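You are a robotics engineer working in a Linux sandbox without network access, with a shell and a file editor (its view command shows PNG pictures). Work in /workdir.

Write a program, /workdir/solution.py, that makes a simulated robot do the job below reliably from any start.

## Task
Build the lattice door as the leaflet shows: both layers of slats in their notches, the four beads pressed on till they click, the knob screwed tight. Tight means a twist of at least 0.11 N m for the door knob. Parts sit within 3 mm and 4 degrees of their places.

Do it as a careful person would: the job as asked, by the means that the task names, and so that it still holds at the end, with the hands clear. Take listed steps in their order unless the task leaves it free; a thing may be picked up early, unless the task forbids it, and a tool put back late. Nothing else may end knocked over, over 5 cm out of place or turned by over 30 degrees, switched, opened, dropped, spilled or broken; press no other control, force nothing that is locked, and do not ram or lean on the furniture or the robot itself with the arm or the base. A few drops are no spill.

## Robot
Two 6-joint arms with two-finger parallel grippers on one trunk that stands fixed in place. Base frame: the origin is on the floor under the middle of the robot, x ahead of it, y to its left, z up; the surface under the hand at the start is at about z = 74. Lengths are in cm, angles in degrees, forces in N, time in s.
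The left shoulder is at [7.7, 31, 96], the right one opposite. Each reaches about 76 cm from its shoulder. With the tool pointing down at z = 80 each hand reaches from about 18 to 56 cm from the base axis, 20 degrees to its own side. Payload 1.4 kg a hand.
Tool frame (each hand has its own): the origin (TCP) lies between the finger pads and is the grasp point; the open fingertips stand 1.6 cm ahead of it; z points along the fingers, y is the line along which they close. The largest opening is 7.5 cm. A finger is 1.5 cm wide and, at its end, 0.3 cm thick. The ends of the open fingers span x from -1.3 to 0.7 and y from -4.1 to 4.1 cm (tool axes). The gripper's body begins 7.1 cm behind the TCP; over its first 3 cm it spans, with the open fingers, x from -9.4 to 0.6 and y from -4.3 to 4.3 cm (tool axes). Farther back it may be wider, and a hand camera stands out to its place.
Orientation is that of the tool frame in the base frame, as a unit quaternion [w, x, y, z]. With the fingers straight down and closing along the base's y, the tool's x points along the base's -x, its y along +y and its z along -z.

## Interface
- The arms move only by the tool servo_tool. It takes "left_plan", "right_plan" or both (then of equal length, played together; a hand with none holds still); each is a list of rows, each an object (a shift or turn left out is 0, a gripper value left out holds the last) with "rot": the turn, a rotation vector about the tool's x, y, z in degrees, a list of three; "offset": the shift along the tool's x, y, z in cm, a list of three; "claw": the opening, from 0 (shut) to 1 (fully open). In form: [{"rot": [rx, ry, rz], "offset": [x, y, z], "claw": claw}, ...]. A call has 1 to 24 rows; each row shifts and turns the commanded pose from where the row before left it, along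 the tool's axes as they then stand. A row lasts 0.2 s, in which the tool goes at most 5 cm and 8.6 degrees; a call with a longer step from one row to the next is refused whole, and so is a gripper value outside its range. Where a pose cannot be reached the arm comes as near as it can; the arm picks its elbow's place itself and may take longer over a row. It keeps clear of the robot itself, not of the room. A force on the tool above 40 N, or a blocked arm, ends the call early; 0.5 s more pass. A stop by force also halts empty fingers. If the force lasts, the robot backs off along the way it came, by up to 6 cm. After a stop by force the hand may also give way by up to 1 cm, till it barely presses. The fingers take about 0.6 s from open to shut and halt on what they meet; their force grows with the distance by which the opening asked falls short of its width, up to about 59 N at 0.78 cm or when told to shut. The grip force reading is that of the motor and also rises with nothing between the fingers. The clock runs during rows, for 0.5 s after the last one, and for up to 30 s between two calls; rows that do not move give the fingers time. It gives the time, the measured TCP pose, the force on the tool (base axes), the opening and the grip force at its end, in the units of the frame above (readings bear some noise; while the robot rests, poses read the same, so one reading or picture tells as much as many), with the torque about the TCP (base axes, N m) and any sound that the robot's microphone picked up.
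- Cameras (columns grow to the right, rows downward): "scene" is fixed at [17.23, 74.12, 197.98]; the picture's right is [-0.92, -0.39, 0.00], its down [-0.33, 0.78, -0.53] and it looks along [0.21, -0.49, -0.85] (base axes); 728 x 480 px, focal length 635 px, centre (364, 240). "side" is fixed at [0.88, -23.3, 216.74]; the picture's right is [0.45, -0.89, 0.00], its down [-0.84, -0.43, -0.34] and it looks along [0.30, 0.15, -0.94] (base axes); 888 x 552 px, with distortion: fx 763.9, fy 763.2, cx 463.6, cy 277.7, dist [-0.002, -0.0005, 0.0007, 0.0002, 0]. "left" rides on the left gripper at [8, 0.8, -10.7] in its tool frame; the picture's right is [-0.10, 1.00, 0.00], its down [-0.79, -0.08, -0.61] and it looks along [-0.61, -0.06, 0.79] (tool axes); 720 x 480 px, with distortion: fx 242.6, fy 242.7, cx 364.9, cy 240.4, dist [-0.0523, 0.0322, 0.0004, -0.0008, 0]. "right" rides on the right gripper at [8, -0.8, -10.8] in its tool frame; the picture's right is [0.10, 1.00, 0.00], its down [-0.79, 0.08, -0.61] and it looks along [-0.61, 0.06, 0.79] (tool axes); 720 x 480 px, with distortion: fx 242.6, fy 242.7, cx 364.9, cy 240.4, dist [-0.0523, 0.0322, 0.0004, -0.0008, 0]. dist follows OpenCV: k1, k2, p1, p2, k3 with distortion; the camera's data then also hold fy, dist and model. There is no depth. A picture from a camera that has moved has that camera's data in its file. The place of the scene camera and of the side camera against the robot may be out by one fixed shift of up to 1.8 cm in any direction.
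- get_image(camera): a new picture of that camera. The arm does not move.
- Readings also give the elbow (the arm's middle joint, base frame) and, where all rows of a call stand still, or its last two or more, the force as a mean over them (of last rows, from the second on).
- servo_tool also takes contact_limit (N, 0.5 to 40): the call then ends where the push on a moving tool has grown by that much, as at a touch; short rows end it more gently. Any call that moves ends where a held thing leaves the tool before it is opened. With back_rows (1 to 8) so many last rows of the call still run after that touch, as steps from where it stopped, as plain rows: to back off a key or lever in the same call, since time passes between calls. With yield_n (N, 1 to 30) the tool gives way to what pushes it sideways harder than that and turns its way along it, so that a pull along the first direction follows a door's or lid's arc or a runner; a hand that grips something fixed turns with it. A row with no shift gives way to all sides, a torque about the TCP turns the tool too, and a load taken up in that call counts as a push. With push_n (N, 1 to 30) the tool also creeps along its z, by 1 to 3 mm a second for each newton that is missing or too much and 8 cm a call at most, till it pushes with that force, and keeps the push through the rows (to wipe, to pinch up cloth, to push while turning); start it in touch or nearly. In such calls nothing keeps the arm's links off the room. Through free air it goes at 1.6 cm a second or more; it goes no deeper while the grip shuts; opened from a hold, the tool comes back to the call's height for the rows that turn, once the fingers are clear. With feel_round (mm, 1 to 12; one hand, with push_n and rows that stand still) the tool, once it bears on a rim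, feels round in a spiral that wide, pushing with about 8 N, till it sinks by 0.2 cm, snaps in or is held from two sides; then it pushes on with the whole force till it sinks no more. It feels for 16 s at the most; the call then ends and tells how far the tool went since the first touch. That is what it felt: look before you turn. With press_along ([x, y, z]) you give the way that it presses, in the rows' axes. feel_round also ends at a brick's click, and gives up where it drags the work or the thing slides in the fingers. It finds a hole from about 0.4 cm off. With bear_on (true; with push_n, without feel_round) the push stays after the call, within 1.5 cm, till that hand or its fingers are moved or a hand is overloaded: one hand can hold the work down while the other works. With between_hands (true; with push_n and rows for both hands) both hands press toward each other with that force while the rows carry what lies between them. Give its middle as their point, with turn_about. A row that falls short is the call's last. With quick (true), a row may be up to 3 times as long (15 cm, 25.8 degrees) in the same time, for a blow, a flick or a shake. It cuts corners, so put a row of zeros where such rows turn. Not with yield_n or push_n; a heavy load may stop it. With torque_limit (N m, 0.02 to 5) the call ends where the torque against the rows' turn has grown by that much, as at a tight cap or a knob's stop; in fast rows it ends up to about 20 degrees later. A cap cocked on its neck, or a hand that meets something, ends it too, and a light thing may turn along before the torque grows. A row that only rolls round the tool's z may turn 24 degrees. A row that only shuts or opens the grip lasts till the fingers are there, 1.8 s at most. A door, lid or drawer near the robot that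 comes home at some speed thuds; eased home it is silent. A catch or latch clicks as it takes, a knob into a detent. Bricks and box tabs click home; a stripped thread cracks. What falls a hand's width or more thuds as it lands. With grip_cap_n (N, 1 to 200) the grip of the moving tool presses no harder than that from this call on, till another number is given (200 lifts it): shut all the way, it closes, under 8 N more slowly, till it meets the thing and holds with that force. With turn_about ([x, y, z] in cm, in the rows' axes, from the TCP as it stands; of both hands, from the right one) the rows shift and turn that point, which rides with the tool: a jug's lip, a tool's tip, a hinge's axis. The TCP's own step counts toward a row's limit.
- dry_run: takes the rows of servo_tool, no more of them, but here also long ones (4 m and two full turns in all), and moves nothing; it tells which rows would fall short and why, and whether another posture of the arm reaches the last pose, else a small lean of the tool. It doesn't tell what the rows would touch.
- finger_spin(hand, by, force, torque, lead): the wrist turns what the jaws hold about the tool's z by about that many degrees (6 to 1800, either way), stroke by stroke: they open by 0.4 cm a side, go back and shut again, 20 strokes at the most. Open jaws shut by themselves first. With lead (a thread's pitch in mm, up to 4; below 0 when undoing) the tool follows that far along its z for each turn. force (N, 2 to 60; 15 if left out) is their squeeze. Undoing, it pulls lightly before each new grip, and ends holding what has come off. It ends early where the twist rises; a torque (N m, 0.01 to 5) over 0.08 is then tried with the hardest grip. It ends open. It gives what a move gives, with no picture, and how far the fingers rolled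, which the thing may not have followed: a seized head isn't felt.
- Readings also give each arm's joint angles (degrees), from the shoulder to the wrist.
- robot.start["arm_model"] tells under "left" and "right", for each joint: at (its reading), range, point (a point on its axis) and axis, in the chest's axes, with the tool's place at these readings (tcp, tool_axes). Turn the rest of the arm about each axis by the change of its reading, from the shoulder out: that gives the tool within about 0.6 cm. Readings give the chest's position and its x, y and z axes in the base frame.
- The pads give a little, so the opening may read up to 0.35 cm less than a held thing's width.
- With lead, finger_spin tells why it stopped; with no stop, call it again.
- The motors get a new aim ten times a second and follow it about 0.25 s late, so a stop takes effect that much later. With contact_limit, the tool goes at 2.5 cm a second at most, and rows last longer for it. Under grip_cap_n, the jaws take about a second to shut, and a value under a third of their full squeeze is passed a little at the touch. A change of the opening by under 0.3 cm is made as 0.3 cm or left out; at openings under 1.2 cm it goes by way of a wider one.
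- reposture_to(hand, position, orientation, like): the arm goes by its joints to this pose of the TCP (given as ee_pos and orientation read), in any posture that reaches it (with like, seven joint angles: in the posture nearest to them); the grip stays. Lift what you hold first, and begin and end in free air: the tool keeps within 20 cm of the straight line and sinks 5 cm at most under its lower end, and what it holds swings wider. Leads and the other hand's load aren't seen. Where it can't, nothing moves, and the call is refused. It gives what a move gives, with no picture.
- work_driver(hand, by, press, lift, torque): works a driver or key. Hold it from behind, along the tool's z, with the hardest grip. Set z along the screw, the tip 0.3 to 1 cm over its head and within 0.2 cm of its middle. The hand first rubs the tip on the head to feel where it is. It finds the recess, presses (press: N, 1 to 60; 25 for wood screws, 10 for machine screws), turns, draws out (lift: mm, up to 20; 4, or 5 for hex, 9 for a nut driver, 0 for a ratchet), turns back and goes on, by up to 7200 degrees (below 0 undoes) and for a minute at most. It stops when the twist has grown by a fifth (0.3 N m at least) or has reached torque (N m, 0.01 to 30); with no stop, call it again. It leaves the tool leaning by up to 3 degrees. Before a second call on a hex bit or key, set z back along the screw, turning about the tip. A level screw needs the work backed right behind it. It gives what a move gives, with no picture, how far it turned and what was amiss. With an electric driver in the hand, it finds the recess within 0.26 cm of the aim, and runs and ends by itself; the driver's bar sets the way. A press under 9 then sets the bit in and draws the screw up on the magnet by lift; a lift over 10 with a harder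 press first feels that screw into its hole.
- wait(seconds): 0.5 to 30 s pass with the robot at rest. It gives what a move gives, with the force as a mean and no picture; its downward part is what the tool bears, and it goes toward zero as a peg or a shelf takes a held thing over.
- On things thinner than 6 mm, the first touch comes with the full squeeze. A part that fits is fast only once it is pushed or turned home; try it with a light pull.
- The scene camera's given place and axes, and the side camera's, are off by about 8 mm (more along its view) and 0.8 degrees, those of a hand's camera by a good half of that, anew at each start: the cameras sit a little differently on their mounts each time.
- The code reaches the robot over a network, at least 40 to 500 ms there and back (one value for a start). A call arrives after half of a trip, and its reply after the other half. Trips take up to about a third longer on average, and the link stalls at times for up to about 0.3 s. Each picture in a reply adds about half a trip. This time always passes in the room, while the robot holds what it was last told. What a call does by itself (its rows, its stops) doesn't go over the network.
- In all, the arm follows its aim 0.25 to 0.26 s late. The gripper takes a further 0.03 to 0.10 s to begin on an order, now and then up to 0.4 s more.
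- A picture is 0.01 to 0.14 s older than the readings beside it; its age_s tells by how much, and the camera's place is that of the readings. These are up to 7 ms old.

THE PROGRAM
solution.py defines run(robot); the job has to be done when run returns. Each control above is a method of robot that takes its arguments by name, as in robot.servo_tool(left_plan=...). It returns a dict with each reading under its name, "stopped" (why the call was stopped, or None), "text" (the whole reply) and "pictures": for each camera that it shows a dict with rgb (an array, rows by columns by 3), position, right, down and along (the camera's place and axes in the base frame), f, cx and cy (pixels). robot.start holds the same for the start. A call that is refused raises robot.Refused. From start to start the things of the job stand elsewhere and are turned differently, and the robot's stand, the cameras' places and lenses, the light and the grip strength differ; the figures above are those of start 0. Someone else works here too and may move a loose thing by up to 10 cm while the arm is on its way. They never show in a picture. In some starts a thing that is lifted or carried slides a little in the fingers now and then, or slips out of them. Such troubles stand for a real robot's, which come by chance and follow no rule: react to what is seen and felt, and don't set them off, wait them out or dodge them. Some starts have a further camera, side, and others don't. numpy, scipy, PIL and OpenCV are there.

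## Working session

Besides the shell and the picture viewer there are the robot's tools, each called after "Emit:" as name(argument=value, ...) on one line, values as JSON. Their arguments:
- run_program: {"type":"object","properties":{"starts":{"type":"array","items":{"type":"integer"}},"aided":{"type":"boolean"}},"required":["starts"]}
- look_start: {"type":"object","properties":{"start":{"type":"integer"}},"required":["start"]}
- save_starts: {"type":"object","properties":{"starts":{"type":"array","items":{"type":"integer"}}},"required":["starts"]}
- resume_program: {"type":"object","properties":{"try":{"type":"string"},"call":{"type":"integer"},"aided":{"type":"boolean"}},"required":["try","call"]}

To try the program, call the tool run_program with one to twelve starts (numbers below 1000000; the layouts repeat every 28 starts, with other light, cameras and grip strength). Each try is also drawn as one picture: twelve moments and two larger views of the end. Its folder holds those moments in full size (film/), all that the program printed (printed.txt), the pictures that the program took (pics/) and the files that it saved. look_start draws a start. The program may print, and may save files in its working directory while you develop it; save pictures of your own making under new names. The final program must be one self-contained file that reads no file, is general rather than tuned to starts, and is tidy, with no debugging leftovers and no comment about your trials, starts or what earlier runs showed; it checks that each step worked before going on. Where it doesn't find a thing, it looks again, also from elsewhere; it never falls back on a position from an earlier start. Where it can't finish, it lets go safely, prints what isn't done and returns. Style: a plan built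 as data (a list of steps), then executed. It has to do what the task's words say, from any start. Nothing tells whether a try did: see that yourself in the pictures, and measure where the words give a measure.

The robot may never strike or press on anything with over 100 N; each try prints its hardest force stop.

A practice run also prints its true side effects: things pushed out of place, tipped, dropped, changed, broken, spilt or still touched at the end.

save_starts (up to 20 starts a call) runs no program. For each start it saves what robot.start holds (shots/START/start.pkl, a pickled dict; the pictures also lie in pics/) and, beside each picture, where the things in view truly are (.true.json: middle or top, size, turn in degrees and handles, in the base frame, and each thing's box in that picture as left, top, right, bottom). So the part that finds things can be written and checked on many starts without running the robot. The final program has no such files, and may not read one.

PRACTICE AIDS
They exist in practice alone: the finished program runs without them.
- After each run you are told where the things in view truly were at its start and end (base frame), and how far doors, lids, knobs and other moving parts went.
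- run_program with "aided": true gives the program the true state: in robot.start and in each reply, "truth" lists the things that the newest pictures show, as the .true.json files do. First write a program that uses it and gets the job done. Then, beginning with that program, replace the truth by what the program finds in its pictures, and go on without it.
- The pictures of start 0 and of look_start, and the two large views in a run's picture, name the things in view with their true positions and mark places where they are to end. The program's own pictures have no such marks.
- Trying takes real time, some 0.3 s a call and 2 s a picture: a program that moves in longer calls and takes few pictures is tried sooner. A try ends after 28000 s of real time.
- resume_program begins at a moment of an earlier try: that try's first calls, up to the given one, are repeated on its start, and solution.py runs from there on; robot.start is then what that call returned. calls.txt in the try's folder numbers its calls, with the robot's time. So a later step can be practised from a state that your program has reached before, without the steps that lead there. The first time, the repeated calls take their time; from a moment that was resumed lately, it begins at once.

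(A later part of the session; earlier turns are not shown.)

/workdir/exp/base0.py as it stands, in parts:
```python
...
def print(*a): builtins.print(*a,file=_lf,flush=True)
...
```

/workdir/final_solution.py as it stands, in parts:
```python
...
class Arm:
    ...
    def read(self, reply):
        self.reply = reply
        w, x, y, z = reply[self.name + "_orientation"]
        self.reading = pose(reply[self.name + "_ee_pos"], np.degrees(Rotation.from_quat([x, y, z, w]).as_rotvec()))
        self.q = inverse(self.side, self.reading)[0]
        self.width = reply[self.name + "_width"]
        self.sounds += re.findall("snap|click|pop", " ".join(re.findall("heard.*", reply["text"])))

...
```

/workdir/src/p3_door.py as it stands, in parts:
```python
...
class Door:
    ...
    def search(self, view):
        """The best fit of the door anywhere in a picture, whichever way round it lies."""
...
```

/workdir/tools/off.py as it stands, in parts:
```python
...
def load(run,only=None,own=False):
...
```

```bash
cd /workdir && n=$(grep -n "CHECKPOINT 16" runs/051_start330/log.txt | cut -d: -f1); tail -n +$n runs/051_start330/log.txt | grep -E "Trouble:|=====|knob fit|^knobs|STOPPED|frame top|feel|RAKE|HEARD|w [0-3]\.[0-9]" | grep -v "w 0.00" | cut -c1-170 | head -190
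```

```text
===== knob [-12.8   0. ] lying knob [41.68 54.32] 10.47 left [ 1.24 -0.    1.59 -0.   42.   -0.  ] SPOT knob [37.  32.5] -90.00
left t 1135 at [42.14 53.09 82.75] lag [-0.05 -0.09  0.16] [ 0.11  0.26 -0.08] w 3.47 
knob fit lying knob [-0.18 -0.09  0.07] contrast 1.55 [3718, 5232, 5233, 4550, 4547, 4549, 5231]
left t 1136 at [42.16 53.32 77.37] lag [0.13 0.01 0.27] [ 0.39  0.32 -0.3 ] w 3.47 
left t 1138 at [42.16 53.29 75.94] lag [ 0.13 -0.02  0.34] [ 0.29  0.11 -0.2 ] w 3.47 
left t 1139 at [42.17 53.31 75.92] lag [0.13 0.   0.67] [ 0.23  0.02 -0.18] w 3.47 
left t 1140 at [42.29 53.42 75.93] lag [0.26 0.11 0.68] [ 0.38 -0.02 -0.51] w 2.36 
STOPPED 634 stopped in row 6 (left hand): the held thing left the tool; the commanded pose is now the measured one
<run_path>.Trouble: stopped in row 6 (left hand): the held thing left the tool; the commanded pose is now the measured one
left t 1144 at [41.98 53.18 82.32] lag [0.03 0.03 0.05] [-0.04 -0.02 -0.09] w 3.50 
left t 1145 at [41.84 53.08 82.4 ] lag [-0.13 -0.07 -0.29] [-0.42  0.05  0.33] w 3.50 
knobs [(10.2, array([46.22, 58.06]))]
knob fit knob [-0.69 -0.51  0.  ] contrast 1.51 [2036, 1948, 1954, 1954, 2020, 2017, 1953]
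===== knob [-12.8   0. ] knob [45.53 57.55] 1.31 left [ 0.25 -0.    3.15 -0.    0.   -0.  ]
left t 1194 at [45.72 57.34 84.39] lag [ 0.03 -0.03  0.24] [0.32 0.26 0.22] w 3.50 
knob fit knob [-0.48 -0.12  0.  ] contrast 1.48 [2948, 2756, 2752, 2656, 2660, 2658, 2754]
left t 1195 at [45.5  57.56 79.12] lag [ 0.23 -0.07  0.46] [ 0.33  0.25 -0.04] w 3.50 
left t 1197 at [45.41 57.61 77.63] lag [ 0.14 -0.02  0.47] [ 0.33  0.25 -0.14] w 3.50 
left t 1198 at [45.49 57.61 77.02] lag [ 0.21 -0.03  0.35] [ 0.2   0.3  -0.14] w 3.50 
left t 1200 at [45.47 57.6  76.89] lag [ 0.19 -0.04  0.22] [ 0.31  0.25 -0.14] w 2.36 
left t 1201 at [45.19 57.4  83.55] lag [-0.1  -0.23 -0.6 ] [-0.75  0.09 -0.14] w 2.36 
left t 1206 at [27.95  2.22 84.04] lag [ 0.01 -0.06  0.03] [-0.13 -0.   -0.2 ] w 2.36 
left t 1207 at [28.02  2.09 82.02] lag [ 0.1  -0.19  0.39] [ 0.02 -0.38 -0.08] w 2.36 
left t 1211 at [28.37  5.15 79.16] lag [ 0.15 -0.11  0.45] [ 0.14 -0.43 -0.15] w 2.36 
frame top -0.45
left t 1213 at [27.88  2.5  81.56] lag [-0.07  0.22 -0.05] [ 0.05 -0.23 -0.02] w 2.36 
left t 1214 at [27.93  2.46 81.38] lag [-0.02  0.17  0.02] [-0.02  0.01 -0.01] w 2.36 
left t 1215 at [27.92  2.36 81.08] lag [-0.05  0.2  -0.01] [-0.03  0.   -0.15] w 2.36 
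left t 1216 at [28.01  2.2  80.83] lag [ 0.02  0.1  -0.07] [-0.04  0.   -0.25] w 2.36 
left t 1218 at [28.01  2.2  80.78] lag [ 0.06  0.03 -0.03] [-0.07 -0.11 -0.22] w 2.36 
left t 1219 at [28.08  2.08 80.04] lag [ 0.15 -0.08  0.68] [ 0.13 -0.26 -0.1 ] w 2.36 
feel 0.00 0.00 [-0.21  0.16  0.44]
left t 1224 at [28.11  2.07 80.03] lag [ 0.19 -0.08  1.37] [0.53 0.01 0.13] w 2.36 
feel 0.00 0.00 [-0.23  0.18  0.43]
left t 1230 at [28.01  1.98 80.04] lag [ 0.09 -0.17  1.38] [0.77 0.07 0.13] w 2.36 
feel 0.00 0.00 [-0.16  0.31  0.43]
left t 1232 at [27.96  2.15 81.27] lag [ 0.01 -0.02 -0.38] [0.05 0.57 0.01] w 2.36 
left t 1233 at [28.09  2.08 81.24] lag [-0.05 -0.13 -0.1 ] [0.27 0.3  0.11] w 2.36 
left t 1234 at [28.27  2.18 80.98] lag [ 0.09 -0.13 -0.2 ] [0.26 0.07 0.18] w 2.36 
left t 1235 at [28.14  2.33 80.84] lag [ 0.05 -0.   -0.23] [-0.03  0.05  0.01] w 2.36 
left t 1236 at [28.14  2.33 80.82] lag [ 0.06  0.08 -0.15] [-0.2   0.11 -0.08] w 2.36 
left t 1238 at [28.29  2.12 80.06] lag [ 0.22 -0.13  0.54] [-0.04 -0.27 -0.1 ] w 2.36 
feel 0.20 0.00 [-0.4   0.03  0.46]
left t 1243 at [28.29  2.32 80.04] lag [0.22 0.08 1.23] [0.5  0.09 0.04] w 2.36 
feel 0.20 0.00 [-0.3  -0.13  0.44]
left t 1249 at [28.25  2.27 80.03] lag [0.18 0.03 1.22] [0.63 0.18 0.04] w 2.36 
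feel 0.20 0.00 [-0.28 -0.06  0.43]
left t 1251 at [27.73  2.44 81.34] lag [-0.17  0.12 -0.47] [0.14 0.63 0.03] w 2.36 
left t 1252 at [27.87  1.98 81.35] lag [-0.02 -0.12 -0.  ] [ 0.23  0.07 -0.  ] w 2.36 
left t 1253 at [27.88  2.05 81.21] lag [-0.01 -0.13  0.11] [ 0.48 -0.01 -0.12] w 2.36 
left t 1254 at [27.91  1.97 80.99] lag [ 0.03 -0.24  0.17] [ 0.8  -0.19 -0.2 ] w 2.36 
left t 1255 at [27.9   2.21 80.64] lag [ 0.03 -0.09  0.03] [ 0.12  0.1  -0.07] w 2.36 
left t 1257 at [28.02  2.05 80.05] lag [ 0.16 -0.25  0.89] [ 0.27 -0.28 -0.07] w 2.36 
feel 0.00 0.20 [-0.16  0.18  0.45]
left t 1262 at [28.02  2.04 80.03] lag [ 0.17 -0.24  1.57] [1.04 0.03 0.06] w 2.36 
feel 0.00 0.20 [-0.15  0.23  0.43]
left t 1268 at [28.02  2.05 80.04] lag [ 0.17 -0.23  1.57] [ 1.12 -0.1   0.17] w 2.36 
feel 0.00 0.20 [-0.15  0.22  0.43]
left t 1270 at [27.88  2.48 80.98] lag [-0.07 -0.01 -0.48] [0.25 0.77 0.05] w 2.36 
left t 1271 at [27.9   2.33 81.04] lag [ 0.13 -0.03 -0.31] [-0.11  0.14 -0.12] w 2.36 
left t 1272 at [27.8   2.43 81.  ] lag [ 0.13  0.05 -0.31] [-0.18  0.24 -0.21] w 2.36 
left t 1273 at [27.78  2.41 80.93] lag [ 0.14  0.1  -0.25] [-0.26  0.33 -0.08] w 2.36 
left t 1274 at [27.8   2.37 80.86] lag [ 0.18  0.09 -0.16] [-0.15  0.16  0.01] w 2.36 
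left t 1276 at [27.85  2.26 80.05] lag [ 0.24 -0.01  0.48] [ 0.07 -0.47 -0.1 ] w 2.36 
feel -0.20 0.00 [0.04 0.08 0.46]
left t 1281 at [27.8   2.33 80.03] lag [0.2  0.07 1.16] [0.63 0.01 0.02] w 2.36 
feel -0.20 0.00 [0.14 0.05 0.43]
left t 1286 at [27.8   2.38 80.01] lag [0.2  0.12 1.14] [ 0.25 -0.15  0.01] w 2.36 
feel -0.20 0.00 [ 0.15 -0.01  0.41]
left t 1289 at [27.85  2.3  81.42] lag [ 0.03  0.09 -0.45] [-0.13  0.27  0.01] w 2.36 
left t 1290 at [28.13  2.39 81.45] lag [ 0.11 -0.08  0.1 ] [ 0.09 -0.03 -0.14] w 2.36 
left t 1291 at [28.13  2.41 81.17] lag [ 0.19 -0.11  0.14] [ 0.36 -0.2  -0.24] w 2.36 
left t 1292 at [28.    2.48 80.81] lag [ 0.14 -0.1   0.01] [ 0.05  0.02 -0.1 ] w 2.36 
left t 1293 at [28.06  2.46 80.69] lag [ 0.18 -0.11 -0.02] [ 0.08 -0.14 -0.14] w 2.36 
left t 1295 at [28.1   2.43 80.07] lag [ 0.24 -0.13  0.81] [ 0.28 -0.29 -0.13] w 2.36 
feel -0.00 -0.20 [-0.11 -0.18  0.47]
left t 1300 at [28.08  2.4  80.04] lag [ 0.21 -0.15  1.48] [ 1.29  0.09 -0.12] w 2.36 
feel -0.00 -0.20 [-0.07 -0.09  0.43]
left t 1306 at [28.09  2.41 80.04] lag [ 0.22 -0.15  1.48] [ 1.49 -0.07 -0.  ] w 2.36 
feel -0.00 -0.20 [-0.09 -0.09  0.44]
left t 1308 at [27.79  2.4  81.11] lag [-0.04  0.01 -0.44] [ 0.23  0.65 -0.13] w 2.36 
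left t 1309 at [28.38  1.9  81.45] lag [ 0.05 -0.25  0.09] [ 0.45  0.02 -0.01] w 2.36 
left t 1310 at [28.27  2.02 81.12] lag [-0.01 -0.3   0.08] [0.77 0.04 0.  ] w 2.36 
left t 1311 at [28.43  2.17 80.97] lag [ 0.1  -0.23  0.14] [ 0.34 -0.15 -0.16] w 2.36 
left t 1312 at [28.41  2.2  80.72] lag [ 0.15 -0.19  0.09] [ 0.14 -0.28 -0.25] w 2.36 
left t 1314 at [28.3   2.23 80.05] lag [ 0.06 -0.15  0.87] [ 0.14 -0.28 -0.25] w 2.36 
feel 0.40 0.00 [-0.36 -0.08  0.45]
left t 1319 at [28.33  2.24 80.01] lag [ 0.09 -0.13  1.53] [1.26 0.09 0.01] w 2.36 
feel 0.40 0.00 [-0.36 -0.05  0.41]
left t 1325 at [28.32  2.22 80.01] lag [ 0.08 -0.15  1.53] [ 1.12 -0.    0.01] w 2.36 
feel 0.40 0.00 [-0.36 -0.03  0.41]
left t 1327 at [27.79  2.47 81.06] lag [-0.11 -0.06 -0.42] [ 0.29  0.51 -0.  ] w 2.36 
left t 1328 at [28.17  1.84 81.25] lag [ 0.05 -0.08 -0.1 ] [ 0.3  -0.17  0.1 ] w 2.36 
left t 1329 at [28.25  1.83 81.15] lag [ 0.17 -0.15 -0.02] [ 0.5  -0.29  0.18] w 2.36 
left t 1330 at [28.15  1.98 80.86] lag [ 0.16 -0.06 -0.08] [0.22 0.03 0.14] w 2.36 
left t 1331 at [28.16  1.89 80.85] lag [ 0.18 -0.1   0.04] [0.17 0.09 0.13] w 2.36 
left t 1333 at [28.2   1.85 80.06] lag [ 0.25 -0.14  0.7 ] [ 0.26 -0.05  0.13] w 2.36 
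feel 0.28 0.28 [-0.39  0.32  0.46]
left t 1338 at [28.13  1.9  80.03] lag [ 0.19 -0.08  1.36] [ 0.8  -0.27  0.01] w 2.36 
feel 0.28 0.28 [-0.32  0.32  0.43]
left t 1344 at [28.12  1.92 80.03] lag [ 0.18 -0.06  1.36] [ 0.8  -0.27  0.01] w 2.36 
feel 0.28 0.28 [-0.3   0.31  0.43]
left t 1346 at [27.82  2.43 81.17] lag [ 0.02  0.06 -0.5 ] [ 0.33  0.29 -0.11] w 2.36 
left t 1347 at [27.96  1.91 81.35] lag [ 0.15 -0.   -0.01] [ 0.29 -0.17 -0.14] w 2.36 
left t 1348 at [27.91  1.91 81.2 ] lag [ 0.2 -0.   0.1] [ 0.4  -0.27 -0.1 ] w 2.36 
left t 1349 at [27.8   1.92 80.82] lag [ 0.15  0.01 -0.01] [ 0.3   0.25 -0.11] w 2.36 
left t 1350 at [27.88  1.79 80.74] lag [ 0.24 -0.1  -0.  ] [ 0.16  0.02 -0.12] w 2.36 
left t 1352 at [27.88  1.79 80.05] lag [ 0.24 -0.11  0.76] [ 0.23 -0.22 -0.12] w 2.36 
feel 0.00 0.40 [-0.13  0.49  0.45]
left t 1357 at [27.87  1.77 80.03] lag [ 0.24 -0.11  1.44] [ 0.72 -0.09 -0.11] w 2.36 
feel 0.00 0.40 [-0.12  0.53  0.43]
left t 1363 at [27.8   1.74 80.02] lag [ 0.17 -0.14  1.43] [ 0.95 -0.13 -0.11] w 2.36 
feel 0.00 0.40 [-0.06  0.6   0.42]
left t 1365 at [27.56  2.26 81.19] lag [-0.24 -0.02 -0.39] [ 0.05  0.63 -0.23] w 2.36 
left t 1366 at [27.54  2.16 81.16] lag [-0.05  0.04 -0.19] [-0.04  0.48 -0.12] w 2.36 
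left t 1367 at [27.61  2.07 80.98] lag [-0.01 -0.02 -0.26] [ 0.05  0.21 -0.23] w 2.36 
left t 1368 at [27.64  2.15 81.01] lag [ 0.03  0.03 -0.11] [ 0.23  0.21 -0.08] w 2.36 
left t 1369 at [27.65  2.1  81.  ] lag [0.08 0.   0.1 ] [ 0.36  0.07 -0.  ] w 2.36 
left t 1371 at [27.8   1.95 80.06] lag [ 0.24 -0.14  0.61] [ 0.16 -0.36 -0.  ] w 2.36 
feel -0.28 0.28 [-0.01  0.37  0.47]
left t 1376 at [27.71  2.11 80.06] lag [0.17 0.03 1.3 ] [ 0.45 -0.07  0.11] w 2.36 
feel -0.28 0.28 [0.15 0.27 0.45]
left t 1382 at [27.75  1.9  80.03] lag [ 0.21 -0.18  1.27] [ 0.63 -0.34  0.12] w 2.36 
feel -0.28 0.28 [0.02 0.46 0.43]
left t 1384 at [27.75  2.16 81.3 ] lag [-0.18 -0.11 -0.44] [ 0.02  0.72 -0.01] w 2.36 
left t 1385 at [27.55  2.27 81.12] lag [-0.03 -0.16 -0.23] [-0.07  0.36  0.09] w 2.36 
left t 1386 at [27.58  2.42 81.07] lag [-0.01 -0.11 -0.19] [-0.02  0.48  0.06] w 2.36 
left t 1387 at [27.62  2.44 80.93] lag [ 0.03 -0.09 -0.16] [0.14 0.16 0.06] w 2.36 
left t 1388 at [27.58  2.44 80.89] lag [ 0.04 -0.07 -0.04] [ 0.25 -0.03  0.06] w 2.36 
left t 1390 at [27.64  2.37 80.03] lag [ 0.09 -0.14  0.56] [ 0.34 -0.17  0.06] w 2.36 
feel -0.40 0.00 [0.3  0.04 0.43]
left t 1395 at [27.76  2.52 80.03] lag [0.23 0.02 1.26] [0.63 0.13 0.06] w 2.36 
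feel -0.40 0.00 [ 0.25 -0.13  0.43]
left t 1401 at [27.77  2.53 80.03] lag [0.24 0.03 1.26] [0.61 0.01 0.06] w 2.36 
feel -0.40 0.00 [ 0.24 -0.14  0.43]
left t 1403 at [27.78  2.42 81.31] lag [-0.15  0.03 -0.45] [0.16 0.68 0.05] w 2.36 
left t 1404 at [27.74  2.54 81.16] lag [-0.04 -0.1  -0.2 ] [ 0.17  0.31 -0.  ] w 2.36 
left t 1405 at [27.73  2.59 81.05] lag [-0.09 -0.13 -0.19] [ 0.24  0.43 -0.01] w 2.36 
left t 1406 at [27.86  2.58 81.01] lag [-0.   -0.18 -0.07] [ 0.41  0.32 -0.15] w 2.36 
left t 1407 at [27.83  2.62 80.86] lag [ 0.02 -0.19  0.  ] [ 0.55  0.29 -0.25] w 2.36 
left t 1409 at [27.92  2.52 80.07] lag [ 0.13 -0.28  0.65] [ 0.73  0.02 -0.24] w 2.36 
feel -0.28 -0.28 [ 0.09 -0.19  0.46]
left t 1414 at [28.04  2.79 79.99] lag [ 0.25 -0.    1.27] [ 0.84 -0.    0.  ] w 2.36 
feel -0.28 -0.28 [ 0.08 -0.48  0.39]
left t 1420 at [28.01  2.69 80.01] lag [ 0.22 -0.1   1.29] [0.87 0.11 0.  ] w 2.36 
feel -0.28 -0.28 [ 0.08 -0.37  0.41]
left t 1422 at [27.93  2.46 81.27] lag [-0.04  0.   -0.43] [ 0.39  0.67 -0.11] w 2.36 
left t 1423 at [28.1   2.51 81.07] lag [ 0.   -0.15 -0.28] [ 0.23  0.06 -0.11] w 2.36 
left t 1424 at [28.06  2.62 80.93] lag [-0.03 -0.14 -0.37] [ 0.29  0.25 -0.09] w 2.36 
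left t 1425 at [28.11  2.7  80.92] lag [-0.   -0.08 -0.3 ] [-0.02  0.12 -0.1 ] w 2.36 
left t 1426 at [28.19  2.67 80.9 ] lag [ 0.09 -0.08 -0.15] [-0.09  0.05 -0.11] w 2.36 
left t 1428 at [28.13  2.56 80.06] lag [ 0.05 -0.18  0.45] [ 0.07 -0.33 -0.1 ] w 2.36 
feel -0.00 -0.40 [-0.1  -0.32  0.46]
left t 1433 at [28.31  2.9  80.05] lag [0.23 0.16 1.14] [ 0.32  0.33 -0.1 ] w 2.36 
feel -0.00 -0.40 [-0.11 -0.69  0.44]
left t 1439 at [28.35  2.89 80.05] lag [0.27 0.15 1.14] [ 0.27  0.1  -0.1 ] w 2.36 
feel -0.00 -0.40 [-0.17 -0.7   0.45]
left t 1441 at [28.09  2.51 81.53] lag [ 0.13  0.13 -0.37] [-0.49  0.37 -0.11] w 2.36 
left t 1442 at [28.38  2.45 81.42] lag [ 0.07 -0.    0.07] [-0.19 -0.31 -0.01] w 2.36 
left t 1443 at [28.28  2.43 81.03] lag [ 0.01 -0.02 -0.02] [-0.34  0.04 -0.02] w 2.36 
left t 1444 at [28.37  2.38 80.76] lag [ 0.08 -0.09 -0.14] [-0.1  -0.19 -0.16] w 2.36 
left t 1445 at [28.36  2.38 80.76] lag [ 0.1  -0.14 -0.09] [ 0.03 -0.3  -0.26] w 2.36 
left t 1447 at [28.36  2.45 80.08] lag [ 0.11 -0.06  0.68] [-0.15 -0.03  0.1 ] w 2.36 
feel 0.28 -0.28 [-0.32 -0.29  0.48]
left t 1452 at [28.37  2.47 80.04] lag [ 0.13 -0.03  1.33] [0.59 0.17 0.11] w 2.36 
feel 0.28 -0.28 [-0.31 -0.28  0.43]
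left t 1458 at [28.38  2.49 80.05] lag [ 0.14 -0.01  1.34] [0.45 0.08 0.11] w 2.36 
feel 0.28 -0.28 [-0.32 -0.31  0.44]
left t 1460 at [27.88  2.43 81.39] lag [-0.02  0.07 -0.31] [-0.07  0.42  0.1 ] w 2.36 
<run_path>.Trouble: the knob does not find its stud
left t 1461 at [27.88  2.43 81.4 ] lag [-0.02  0.07 -0.3 ] [-0.07  0.42  0.1 ] w 2.36 
left t 1462 at [27.89  2.42 82.41] lag [-0.01  0.06 -0.29] [-0.07  0.42  0.1 ] w 2.36 
left t 1468 at [37.   32.21 83.78] lag [-0.    0.12 -0.23] [-0.39  0.12  0.31] w 2.36 
left t 1469 at [36.95 32.01 78.08] lag [-0.06 -0.08  0.06] [ 0.18  0.01 -0.03] w 2.36 
left t 1471 at [37.09 32.07 76.92] lag [ 0.09 -0.02  0.15] [ 0.18  0.01 -0.03] w 2.36 
left t 1472 at [37.11 32.07 76.91] lag [ 0.11 -0.02  0.14] [ 0.1  -0.07 -0.03] w 3.56 
left t 1473 at [37.09 32.02 82.47] lag [ 0.08 -0.07 -0.23] [-0.31  0.02 -0.11] w 3.56 
knobs [(4.8, array([37.56, 32.43]))]
knob fit knob [-0.39 -0.1   0.  ] contrast 1.64 [1491, 1438, 1439, 1474, 1474, 1469, 1438]
===== knob [-12.8   0. ] knob [37.17 32.33] 0.97 left [ 0.25 -0.    3.15 -0.    0.   -0.  ]
left t 1520 at [37.18 32.24 84.39] lag [0.02 0.16 0.23] [ 0.43 -0.08  0.14] w 3.50 
knob fit knob [-0.01 -0.03  0.  ] contrast 1.50 [2911, 2581, 2528, 2522, 2520, 2522, 2571]
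left t 1522 at [37.11 32.21 78.79] lag [-0.02  0.12  0.13] [ 0.59 -0.07  0.15] w 3.50 
left t 1524 at [37.25 32.03 77.35] lag [ 0.11 -0.05  0.2 ] [ 0.43 -0.07  0.15] w 3.50 
left t 1525 at [37.17 31.96 77.33] lag [ 0.03 -0.12  0.18] [-0.05  0.1   0.15] w 1.98 
left t 1526 at [37.16 31.97 77.34] lag [ 0.02 -0.11  0.19] [-0.14  0.18  0.24] w 3.56 
<run_path>.Trouble: the fingers missed the knob
left t 1527 at [37.17 31.97 77.34] lag [ 0.03 -0.11  0.19] [-0.14  0.18  0.24] w 3.56 
left t 1528 at [37.12 32.   82.27] lag [-0.02 -0.09 -0.43] [-0.46  0.19  0.15] w 3.56 
knobs [(5.6, array([37.62, 32.38]))]
```

```bash
cd /workdir && n=$(grep -n "CHECKPOINT 16" runs/051_start330/log.txt | cut -d: -f1); tail -n +$n runs/051_start330/log.txt | grep -B1 -E "^knob fit" | grep -E "^view" | head -5; cat > exp/s3.py <<'E'
exec(open('/workdir/tools/off.py').read())
run='/workdir/runs/051_start330'
L=open(run+'/log.txt').read().split('CHECKPOINT 16')[1].split('\n')
ns=[int(a.split()[1]) for a,b in zip(L,L[1:]) if a.startswith('view') and b.startswith(('knob fit','door fit'))][:5]
arms,views=load(run,only=ns,own=True);print(ns)
ims=[cv2.resize(v.rgb[110:290,270:450,::-1],None,fx=2,fy=2,interpolation=cv2.INTER_CUBIC) for v in views]
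cv2.imwrite('/workdir/v/a.png',np.hstack(ims))
E
python3 exp/s3.py; grep -h -A1 "door knob" shots/0/pics/000_scene.true.json | head -5; python3 - <<'E'
import json
for t in json.load(open('/workdir/shots/0/pics/000_scene.true.json'))['things']:
    if 'knob' in t['name']:print(t)
E
```

```text
view 150 left
view 163 left
view 177 left
view 190 left
view 203 left
[150, 163, 164, 177, 190]
{"time_s": 0.0, "things": [{"name": "door frame", "centre": [55.7, -5.9, 75.8], "size": [28.7, 28.0, 3.5], "yaw": -94.0, "tilt": 0, "foot_top_z": [74.0, 77.5], "box": [271, 140, 432, 276]}, {"name": "long slat", "centre": [52.1, 13.9, 74.4], "size": [28.6, 1.8, 0.9], "yaw": 4.0, "tilt": 0, "foot_top_z": [74.0, 74.9], "box": [273, 255, 396, 298]}, {"name": "medium slat", "centre": [46.2, 19.6, 74.4], "size": [20.6, 1.8, 0.9], "yaw": -3.0, "tilt": 0, "foot_top_z": [74.0, 74.9], "box": [304, 286, 377, 326]}, {"name": "medium slat", "centre": [54.2, 26.1, 74.4], "size": [20.6, 1.8, 0.9], "yaw": 1.0, "tilt": 0, "foot_top_z": [74.0, 74.9], "box": [256, 300, 328, 331]}, {"name": "short slat", "centre": [38.6, 36.2, 74.4], "size": [12.6, 1.8, 0.9], "yaw": 56.0, "tilt": 0, "foot_top_z": [74.0, 74.9], "box": [323, 397, 341, 405]}, {"name": "short slat", "centre": [77.7, 22.3, 74.4], "size": [12.6, 1.8, 0.9], "yaw": -75.0, "tilt": 0, "foot_top_z": [74.0, 74.9], "box": [202, 244, 225, 295]}, {"name": "long slat", "centre": [55.8, -25.9, 74.4], "size": [28.6, 1.8, 0.9], "yaw": -2.0, "tilt": 0, "foot_top_z": [74.0, 74.9], "box": [333, 125, 439, 167]}, {"name": "medium slat", "centre": [56.7, -33.0, 74.4], "size": [20.6, 1.8, 0.9], "yaw": 6.0, "tilt": 0, "foot_top_z": [74.0, 74.9], "box": [353, 114, 431, 137]}, {"name": "medium slat", "centre": [33.5, -17.5, 74.4], "size": [20.6, 1.8, 0.9], "yaw": 82.0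, "tilt": 0, "foot_top_z": [74.0, 74.9], "box": [435, 167, 480, 231]}, {"name": "short slat", "centre": [42.7, -38.3, 74.4], "size": [12.6, 1.8, 0.9], "yaw": -175.0, "tilt": 0, "foot_top_z": [74.0, 74.9], "box": [438, 120, 475, 136]}, {"name": "short slat", "centre": [62.6, -38.4, 74.4], "size": [12.6, 1.8, 0.9], "yaw": 5.0, "tilt": 0, "foot_top_z": [74.0, 74.9], "box": [355, 97, 402, 113]}, {"name": "long bead", "centre": [60.1, 48.3, 74.5], "size": [22.4, 2.4, 1.0], "yaw": -10.0, "tilt": 0, "foot_top_z": [74.0, 75.0], "box": [178, 369, 274, 441]}, {"name": "short bead", "centre": [53.7, 31.4, 74.5], "size": [2.4, 17.5, 1.0], "yaw": 87.0, "tilt": 0, "foot_top_z": [74.0, 75.0], "box": [253, 320, 299, 345]}, {"name": "long bead", "centre": [53.0, -43.0, 74.5], "size": [22.4, 2.4, 1.0], "yaw": 0.0, "tilt": 0, "foot_top_z": [74.0, 75.0], "box": [378, 88, 419, 108]}, {"name": "short bead", "centre": [44.6, -52.4, 74.5], "size": [2.4, 17.5, 1.0], "yaw": -54.0, "tilt": 0, "foot_top_z": [74.0, 75.0], "box": [462, 79, 492, 89]}, {"name": "door knob", "centre": [36.7, 0.7, 75.2], "size": [2.5, 2.5, 3.3], "yaw": -68.0, "tilt": 84, "foot_top_z": [73.8, 76.6], "box": [414, 243, 426, 259]}]}
{'name': 'door knob', 'centre': [36.7, 0.7, 75.2], 'size': [2.5, 2.5, 3.3], 'yaw': -68.0, 'tilt': 84, 'foot_top_z': [73.8, 76.6], 'box': [414, 243, 426, 259]}
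```

View /workdir/v/a.png

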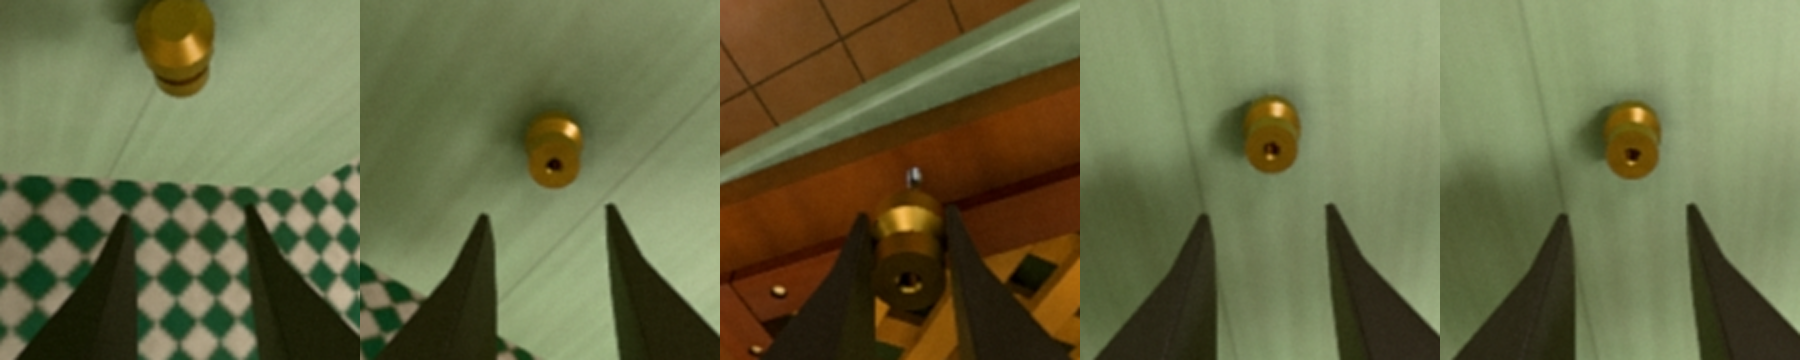

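```bash
cd /workdir && cat > tools/tr.py <<'E'
import sys,re
run,pat=sys.argv[1:3]
L=open(f'/workdir/runs/{run}/log.txt').read().split('\n')
for i,l in enumerate(L):
    if 'Trouble:' in l and re.search(pat,l):
        j=max(k for k in range(i) if L[k].startswith('====='))
        print('\n'.join(x[:170] for x in L[j:i+1] if not re.match(r'(left|right) t |view |outlook|\s|TROUBLE',x)));print()
E
python3 tools/tr.py 051_start324 notches; python3 tools/tr.py 051_start327 click; python3 tools/tr.py 051_start335 pins | head -60
```

```text
===== upper long slat [0. 0.] long slat [ 46.8  -13.97] 0.76 right [ 7.41  0.    1.72 -0.   10.   -0.  ]
bar fit [0.93, 0.4] [-0.02  0.16  0.    0.    0.    0.35]
load fit 0.97 [-0.01 -0.03  0.14] gain 0.02 [-0.05 -0.38 -0.42]
load fit 0.82 [0.01 0.02 0.22] gain -0.02 [-0.01  0.01  0.51]
door fit 0.67 642 [ 0.03  0.19 -0.08 -0.19 -0.1   0.07]
settled [-0.03 -0.03 -0.19 -0.03 -0.04 -0.09]
near end [ 0.15  0.02 -0.06  0.18  0.04  1.34]
far on rim [ 0.34 -0.07 -0.06  0.35 -0.08  0.65]
far swayed 2 [ 0.18 -0.08  0.18  0.18 -0.11  0.07]
door fit 0.69 811 [-0.08  0.06  0.02 -0.26 -0.13 -0.09]
door fit 0.73 818 [-0.15 -0.03 -0.05 -0.32 -0.16  0.01]
CHECK [(100, 0.4), (100, 0.23)] [0.06 0.01 0.06 0.13]
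<run_path>.Trouble: the upper long slat does not lie in its notches

===== upper medium slat [-2.83 -2.83] medium slat [ 63.64 -24.17] 2.05 right [ 4.41  0.    1.72 -0.   20.   -0.  ]
bar fit [0.95, 0.36] [-0.05  0.24  0.    0.    0.   -0.26]
load fit 0.99 [-0.06 -0.    0.46] gain 0.02 [-0.14  0.12  1.9 ]
load fit 0.80 [0.04 0.03 0.08] gain 0.18 [-0.01  0.37  2.16]
door fit 0.68 690 [ 0.06  0.16 -0.04  0.03  0.07  0.25]
settled [ 0.01  0.01  0.03  0.02 -0.07  0.06]
near end [-0.03  0.11 -0.17  0.03  0.09  1.44]
far on rim [ 0.14  0.01 -0.26  0.16 -0.03  0.64]
far swayed 2 [-0.01 -0.12  0.05 -0.01 -0.03  0.09]
door fit 0.75 797 [-0.04 -0.04 -0.04 -0.11 -0.07 -0.32]
door fit 0.70 429 [-0.05 -0.06 -0.01 -0.25 -0.31  0.11]
CHECK [(100, 0.71), (100, 0.29)] [0.09 0.05 0.03 0.22]
<run_path>.Trouble: the upper medium slat does not lie in its notches

===== short bead [-10.   0.] short bead [ 50.58 -52.7 ] 2.32 right [ 2.06  0.    1.72 -0.   20.   -0.  ]
bar fit [0.99, 0.35] [-0.06 -0.19  0.    0.    0.    0.47]
load fit 0.93 [-0.01  0.04  0.14] gain 0.00 [-0.    0.06  0.07]
load fit 0.85 [0.02 0.   0.06] gain 0.01 [0.02 0.   0.07]
door fit 0.76 726 [ 0.07  0.09  0.08  0.06  0.06 -0.22]
settled [0.   0.05 0.02 0.   0.06 0.02]
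near pin 0.00 0.00 [-0.06 -0.06  0.04 -0.04 -0.1   0.89]
far on rim [ 0.02 -0.03 -0.2   0.03 -0.02  0.25]
far swayed 2 [-0.24 -0.09 -0.05 -0.24 -0.12  0.09]
door fit 0.73 459 [ 0.07 -0.11  0.06 -0.05  0.17  0.32]
press 3 [ 0.13 -0.01 -0.43 -0.11  0.43 -0.01] [0.5, -0.4, 4.4] []
press 12 [ 0.34  0.03 -0.23  0.21  0.97 -0.17] [-0.2, -0.5, 14.0] []
press 16 [ 0.39 -0.02 -0.15  0.25  0.86 -0.06] [0.1, -0.5, 17.9] []
press 20 [ 0.47 -0.01 -0.1   0.23  1.45 -0.15] [-1.1, 0.0, 21.0] []
press 24 [ 0.72 -0.    0.02  0.37  1.83 -0.17] [-1.1, -0.6, 23.6] []
press 28 [ 1.05 -0.03  0.42  0.27  2.28 -0.13] [1.8, 1.0, 27.7] []
STOPPED 533 stopped in row 5 (right hand): the arm was blocked (hand on something outside); the commanded pose is now the measured one
press 32 [ 0.1  -0.01 -0.48  0.44  0.55 -0.09] [-1.1, -0.4, 1.5] []
door fit 0.78 544 [-0.16  0.14  0.04 -0.08  0.26 -0.18]
press 3 [ 0.22  0.03 -0.34 -0.27  0.59  0.11] [4.5, 2.3, 5.1] []
press 12 [ 0.32  0.06 -0.19 -0.24  0.95 -0.12] [-1.4, 0.3, 11.9] []
press 16 [ 0.37  0.05 -0.13 -0.24  0.95 -0.12] [0.0, -0.9, 15.8] []
press 20 [ 0.43  0.09 -0.07 -0.25  1.06 -0.  ] [-0.5, 0.0, 20.5] []
press 24 [ 0.69  0.08  0.11 -0.3   1.4   0.02] [1.4, 0.3, 24.2] []
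press 28 [ 0.82  0.08  0.23 -0.36  1.74  0.03] [0.2, 0.1, 27.6] []
STOPPED 545 stopped in row 7 (right hand): the arm was blocked (hand on something outside); the commanded pose is now the measured one
press 32 [ 0.12  0.18 -0.37 -0.43  0.1  -0.11] [0.5, -0.3, 2.7] []
door fit 0.73 377 [ 0.19 -0.13  0.16  0.05  0.15  0.06]
press 3 [ 0.04  0.12 -0.33  0.16  0.72 -0.12] [-1.7, -1.3, 4.4] []
press 12 [ 0.22  0.13 -0.17  0.44  0.92 -0.28] [-1.5, -0.7, 12.8] []
press 16 [ 0.32  0.05 -0.08  0.49  1.17 -0.29] [-0.9, -0.8, 16.4] []
press 20 [ 0.44  0.05 -0.04  0.39  1.03 -0.38] [-0.7, 0.6, 20.2] []
press 24 [ 0.79  0.09  0.12  0.56  2.14 -0.38] [0.1, 0.3, 24.5] []
press 28 [ 1.22  0.02  0.54  0.37  2.45 -0.32] [-0.5, -0.3, 27.2] []
STOPPED 557 stopped in row 4 (right hand): the arm was blocked (hand on something outside); the commanded pose is now the measured one
press 32 [-0.08  0.11 -0.31  0.56 -0.01 -0.36] [-1.9, -2.0, 2.4] []
<run_path>.Trouble: the short bead does not click

===== short bead [-10.   0.] short bead [ 54.39 -44.68] 1.92 right [ 1.96  0.    1.72 -0.   15.   -0.  ]
bar fit [0.93, 0.36] [-0.03 -0.18  0.    0.    0.   -0.06]
load fit 0.89 [0.09 0.06 0.24] gain 0.03 [0.09 0.24 1.33]
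load fit 0.28 [-0.24 -0.   -0.07] gain 0.18 [ 0.01 -0.45 -5.39]
door fit 0.75 761 [ 0.05 -0.07  0.07 -0.08 -0.07 -0.23]
settled [-0.2   0.36  0.38 -0.18  0.33  0.59]
near pin 0.00 0.00 [-0.25  0.35  1.1  -0.2   0.34  2.21]
far on rim [-0.32  0.3   1.01 -0.29  0.24  1.96]
far swayed 2 [-0.39  0.27  1.19 -0.38  0.27  1.63]
far on rim [-0.11  0.36  1.15 -0.1   0.44  1.67]
far swayed 3.50 [-0.37  0.24  1.16 -0.36  0.34  1.6 ]
settled [-0.07  0.06  0.09 -0.07  0.07  0.13]
near pin 0.20 0.00 [-0.25  0.01  0.49 -0.21  0.08  1.52]
far on rim [-0.18  0.04  0.36 -0.16  0.08  1.11]
far swayed 2 [-0.4  -0.04  0.53 -0.39 -0.1   0.92]
far on rim [-0.21  0.03  0.41 -0.19  0.04  1.09]
far swayed 3.50 [-0.38 -0.04  0.52 -0.37 -0.07  0.89]
settled [-0.08  0.26  0.27 -0.08  0.2   0.32]
near pin 0.00 0.20 [-0.16  0.46  1.1  -0.12  0.38  2.14]
far on rim [-0.17  0.47  1.01 -0.14  0.36  1.77]
far swayed 2 [-0.38  0.35  1.07 -0.37  0.37  1.64]
far on rim [-0.15  0.49  1.02 -0.13  0.54  1.68]
far swayed 3.50 [-0.42 -0.08  0.45 -0.41 -0.07  0.89]
settled [ 0.03 -0.02  0.24  0.03  0.    0.25]
near pin -0.20 0.00 [0.42 0.15 1.23 0.44 0.23 2.08]
far on rim [0.32 0.1  1.1  0.33 0.13 1.79]
far swayed 2 [0.17 0.06 1.27 0.17 0.19 1.45]
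far on rim [0.42 0.2  1.24 0.43 0.36 1.58]
far swayed 3.50 [0.17 0.11 1.26 0.18 0.38 1.45]
settled [-0.06  0.09  0.1  -0.06  0.07  0.17]
near pin -0.00 -0.20 [-0.15  0.    0.56 -0.12  0.02  1.56]
far on rim [-0.14  0.    0.31 -0.12  0.04  0.95]
far swayed 2 [-0.3  -0.04  0.44 -0.3  -0.04  0.86]
far on rim [-0.11  0.08  0.32 -0.1   0.11  0.9 ]
far swayed 3.50 [-0.28 -0.06  0.48 -0.28 -0.06  0.75]
settled [-0.02 -0.02  0.07 -0.02 -0.01  0.05]
near pin 0.40 0.00 [-0.21 -0.03  0.5  -0.18  0.02  1.43]
far on rim [-0.09  0.03  0.31 -0.07  0.05  1.01]
far swayed 2 [-0.36 -0.02  0.46 -0.35 -0.11  0.88]
far on rim [-0.1   0.04  0.31 -0.08  0.06  1.01]
far swayed 3.50 [-0.33 -0.05  0.48 -0.32 -0.07  0.85]
settled [-0.03  0.09  0.05 -0.02  0.11  0.1 ]
near pin 0.28 0.28 [-0.18  0.52  1.05 -0.15  0.54  2.01]
far on rim [-0.11  0.48  0.89 -0.08  0.53  1.72]
far swayed 2 [-0.32  0.37  1.   -0.31  0.44  1.55]
far on rim [-0.11  0.49  0.94 -0.09  0.64  1.6 ]
far swayed 3.50 [-0.31 -0.1   0.42 -0.3  -0.01  0.82]
settled [-0.1   0.07  0.28 -0.1   0.09  0.36]
near pin 0.00 0.40 [-0.08  0.53  1.01 -0.05  0.53  2.  ]
far on rim [-0.09  0.51  0.88 -0.07  0.51  1.64]
far swayed 2 [-0.3   0.4   0.93 -0.29  0.48  1.55]
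far on rim [-0.1   0.51  0.92 -0.08  0.62  1.6 ]
far swayed 3.50 [-0.32 -0.11  0.37 -0.31 -0.05  0.76]
settled [ 0.02  0.01  0.22  0.02 -0.    0.24]
near pin -0.28 0.28 [0.92 0.36 1.12 0.93 0.44 1.77]
far on rim [0.84 0.27 1.09 0.85 0.37 1.51]
far swayed 2 [0.75 0.28 1.24 0.75 0.48 1.25]
far on rim [0.88 0.32 1.2  0.88 0.55 1.36]
far swayed 3.50 [0.66 0.18 1.21 0.67 0.49 1.22]
settled [ 0.14 -0.13  0.25  0.14 -0.1   0.24]
```

```bash
cd /workdir; ls; wc -l src/*.py; cat build.sh; cat tools/final.py
```

```text
__pycache__
build.sh
exp
final_045.py
final_047.py
final_solution.py
pics
runs
shots
solution.py
src
src_old1
src_old2
src_old3
src_old4
src_old5
src_old6
src_old7
src_old8
src_old9
start0
tools
v
    70 src/dev.py
   133 src/p0_geometry.py
   127 src/p1_arm.py
   156 src/p2_view.py
   239 src/p3_door.py
   239 src/p4_table.py
   352 src/p5_reach.py
   340 src/p6_job.py
   338 src/p7_steps.py
    39 src/p8_plan.py
  2033 total
#!/bin/sh
# ./build.sh [RUN CP]
cd /workdir; cat src/p0_geometry.py src/dev.py src/p[1-8]*.py > solution.py
[ -n "$1" ] && echo "RESUME=('$1',$2)" >> solution.py
python3 -m py_compile solution.py && wc -l solution.py
import re,glob
s=''
for f in sorted(glob.glob('/workdir/src/p[0-8]*.py')):
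    s+=open(f).read().strip('\n')+'\n\n\n'
out=[]
for l in s.split('\n'):
    if re.match(r'\s*(trace|keep|truth|test_drop|checkpoint)\(',l):continue
    if re.match(r'\s*if .*: trace\(',l):continue
    if re.match(r'\s*(first = resume|if index < first)',l):continue
    out.append(l.replace('Counted(robot)','robot'))
s=re.sub(r'\n{4,}','\n\n\n','\n'.join(out)).rstrip('\n')+'\n'
assert not re.search(r'trace|truth|Counted|resume|checkpoint|test_drop|pickle|open\(',s),re.findall(r'.*(?:trace|truth|Counted|resume|checkpoint|test_drop|pickle|open\().*',s)
compile(s,'solution.py','exec')
open('/workdir/final_solution.py','w').write(s)
print(len(s.split('\n')),'lines; longest',max(map(len,s.split('\n'))))
```

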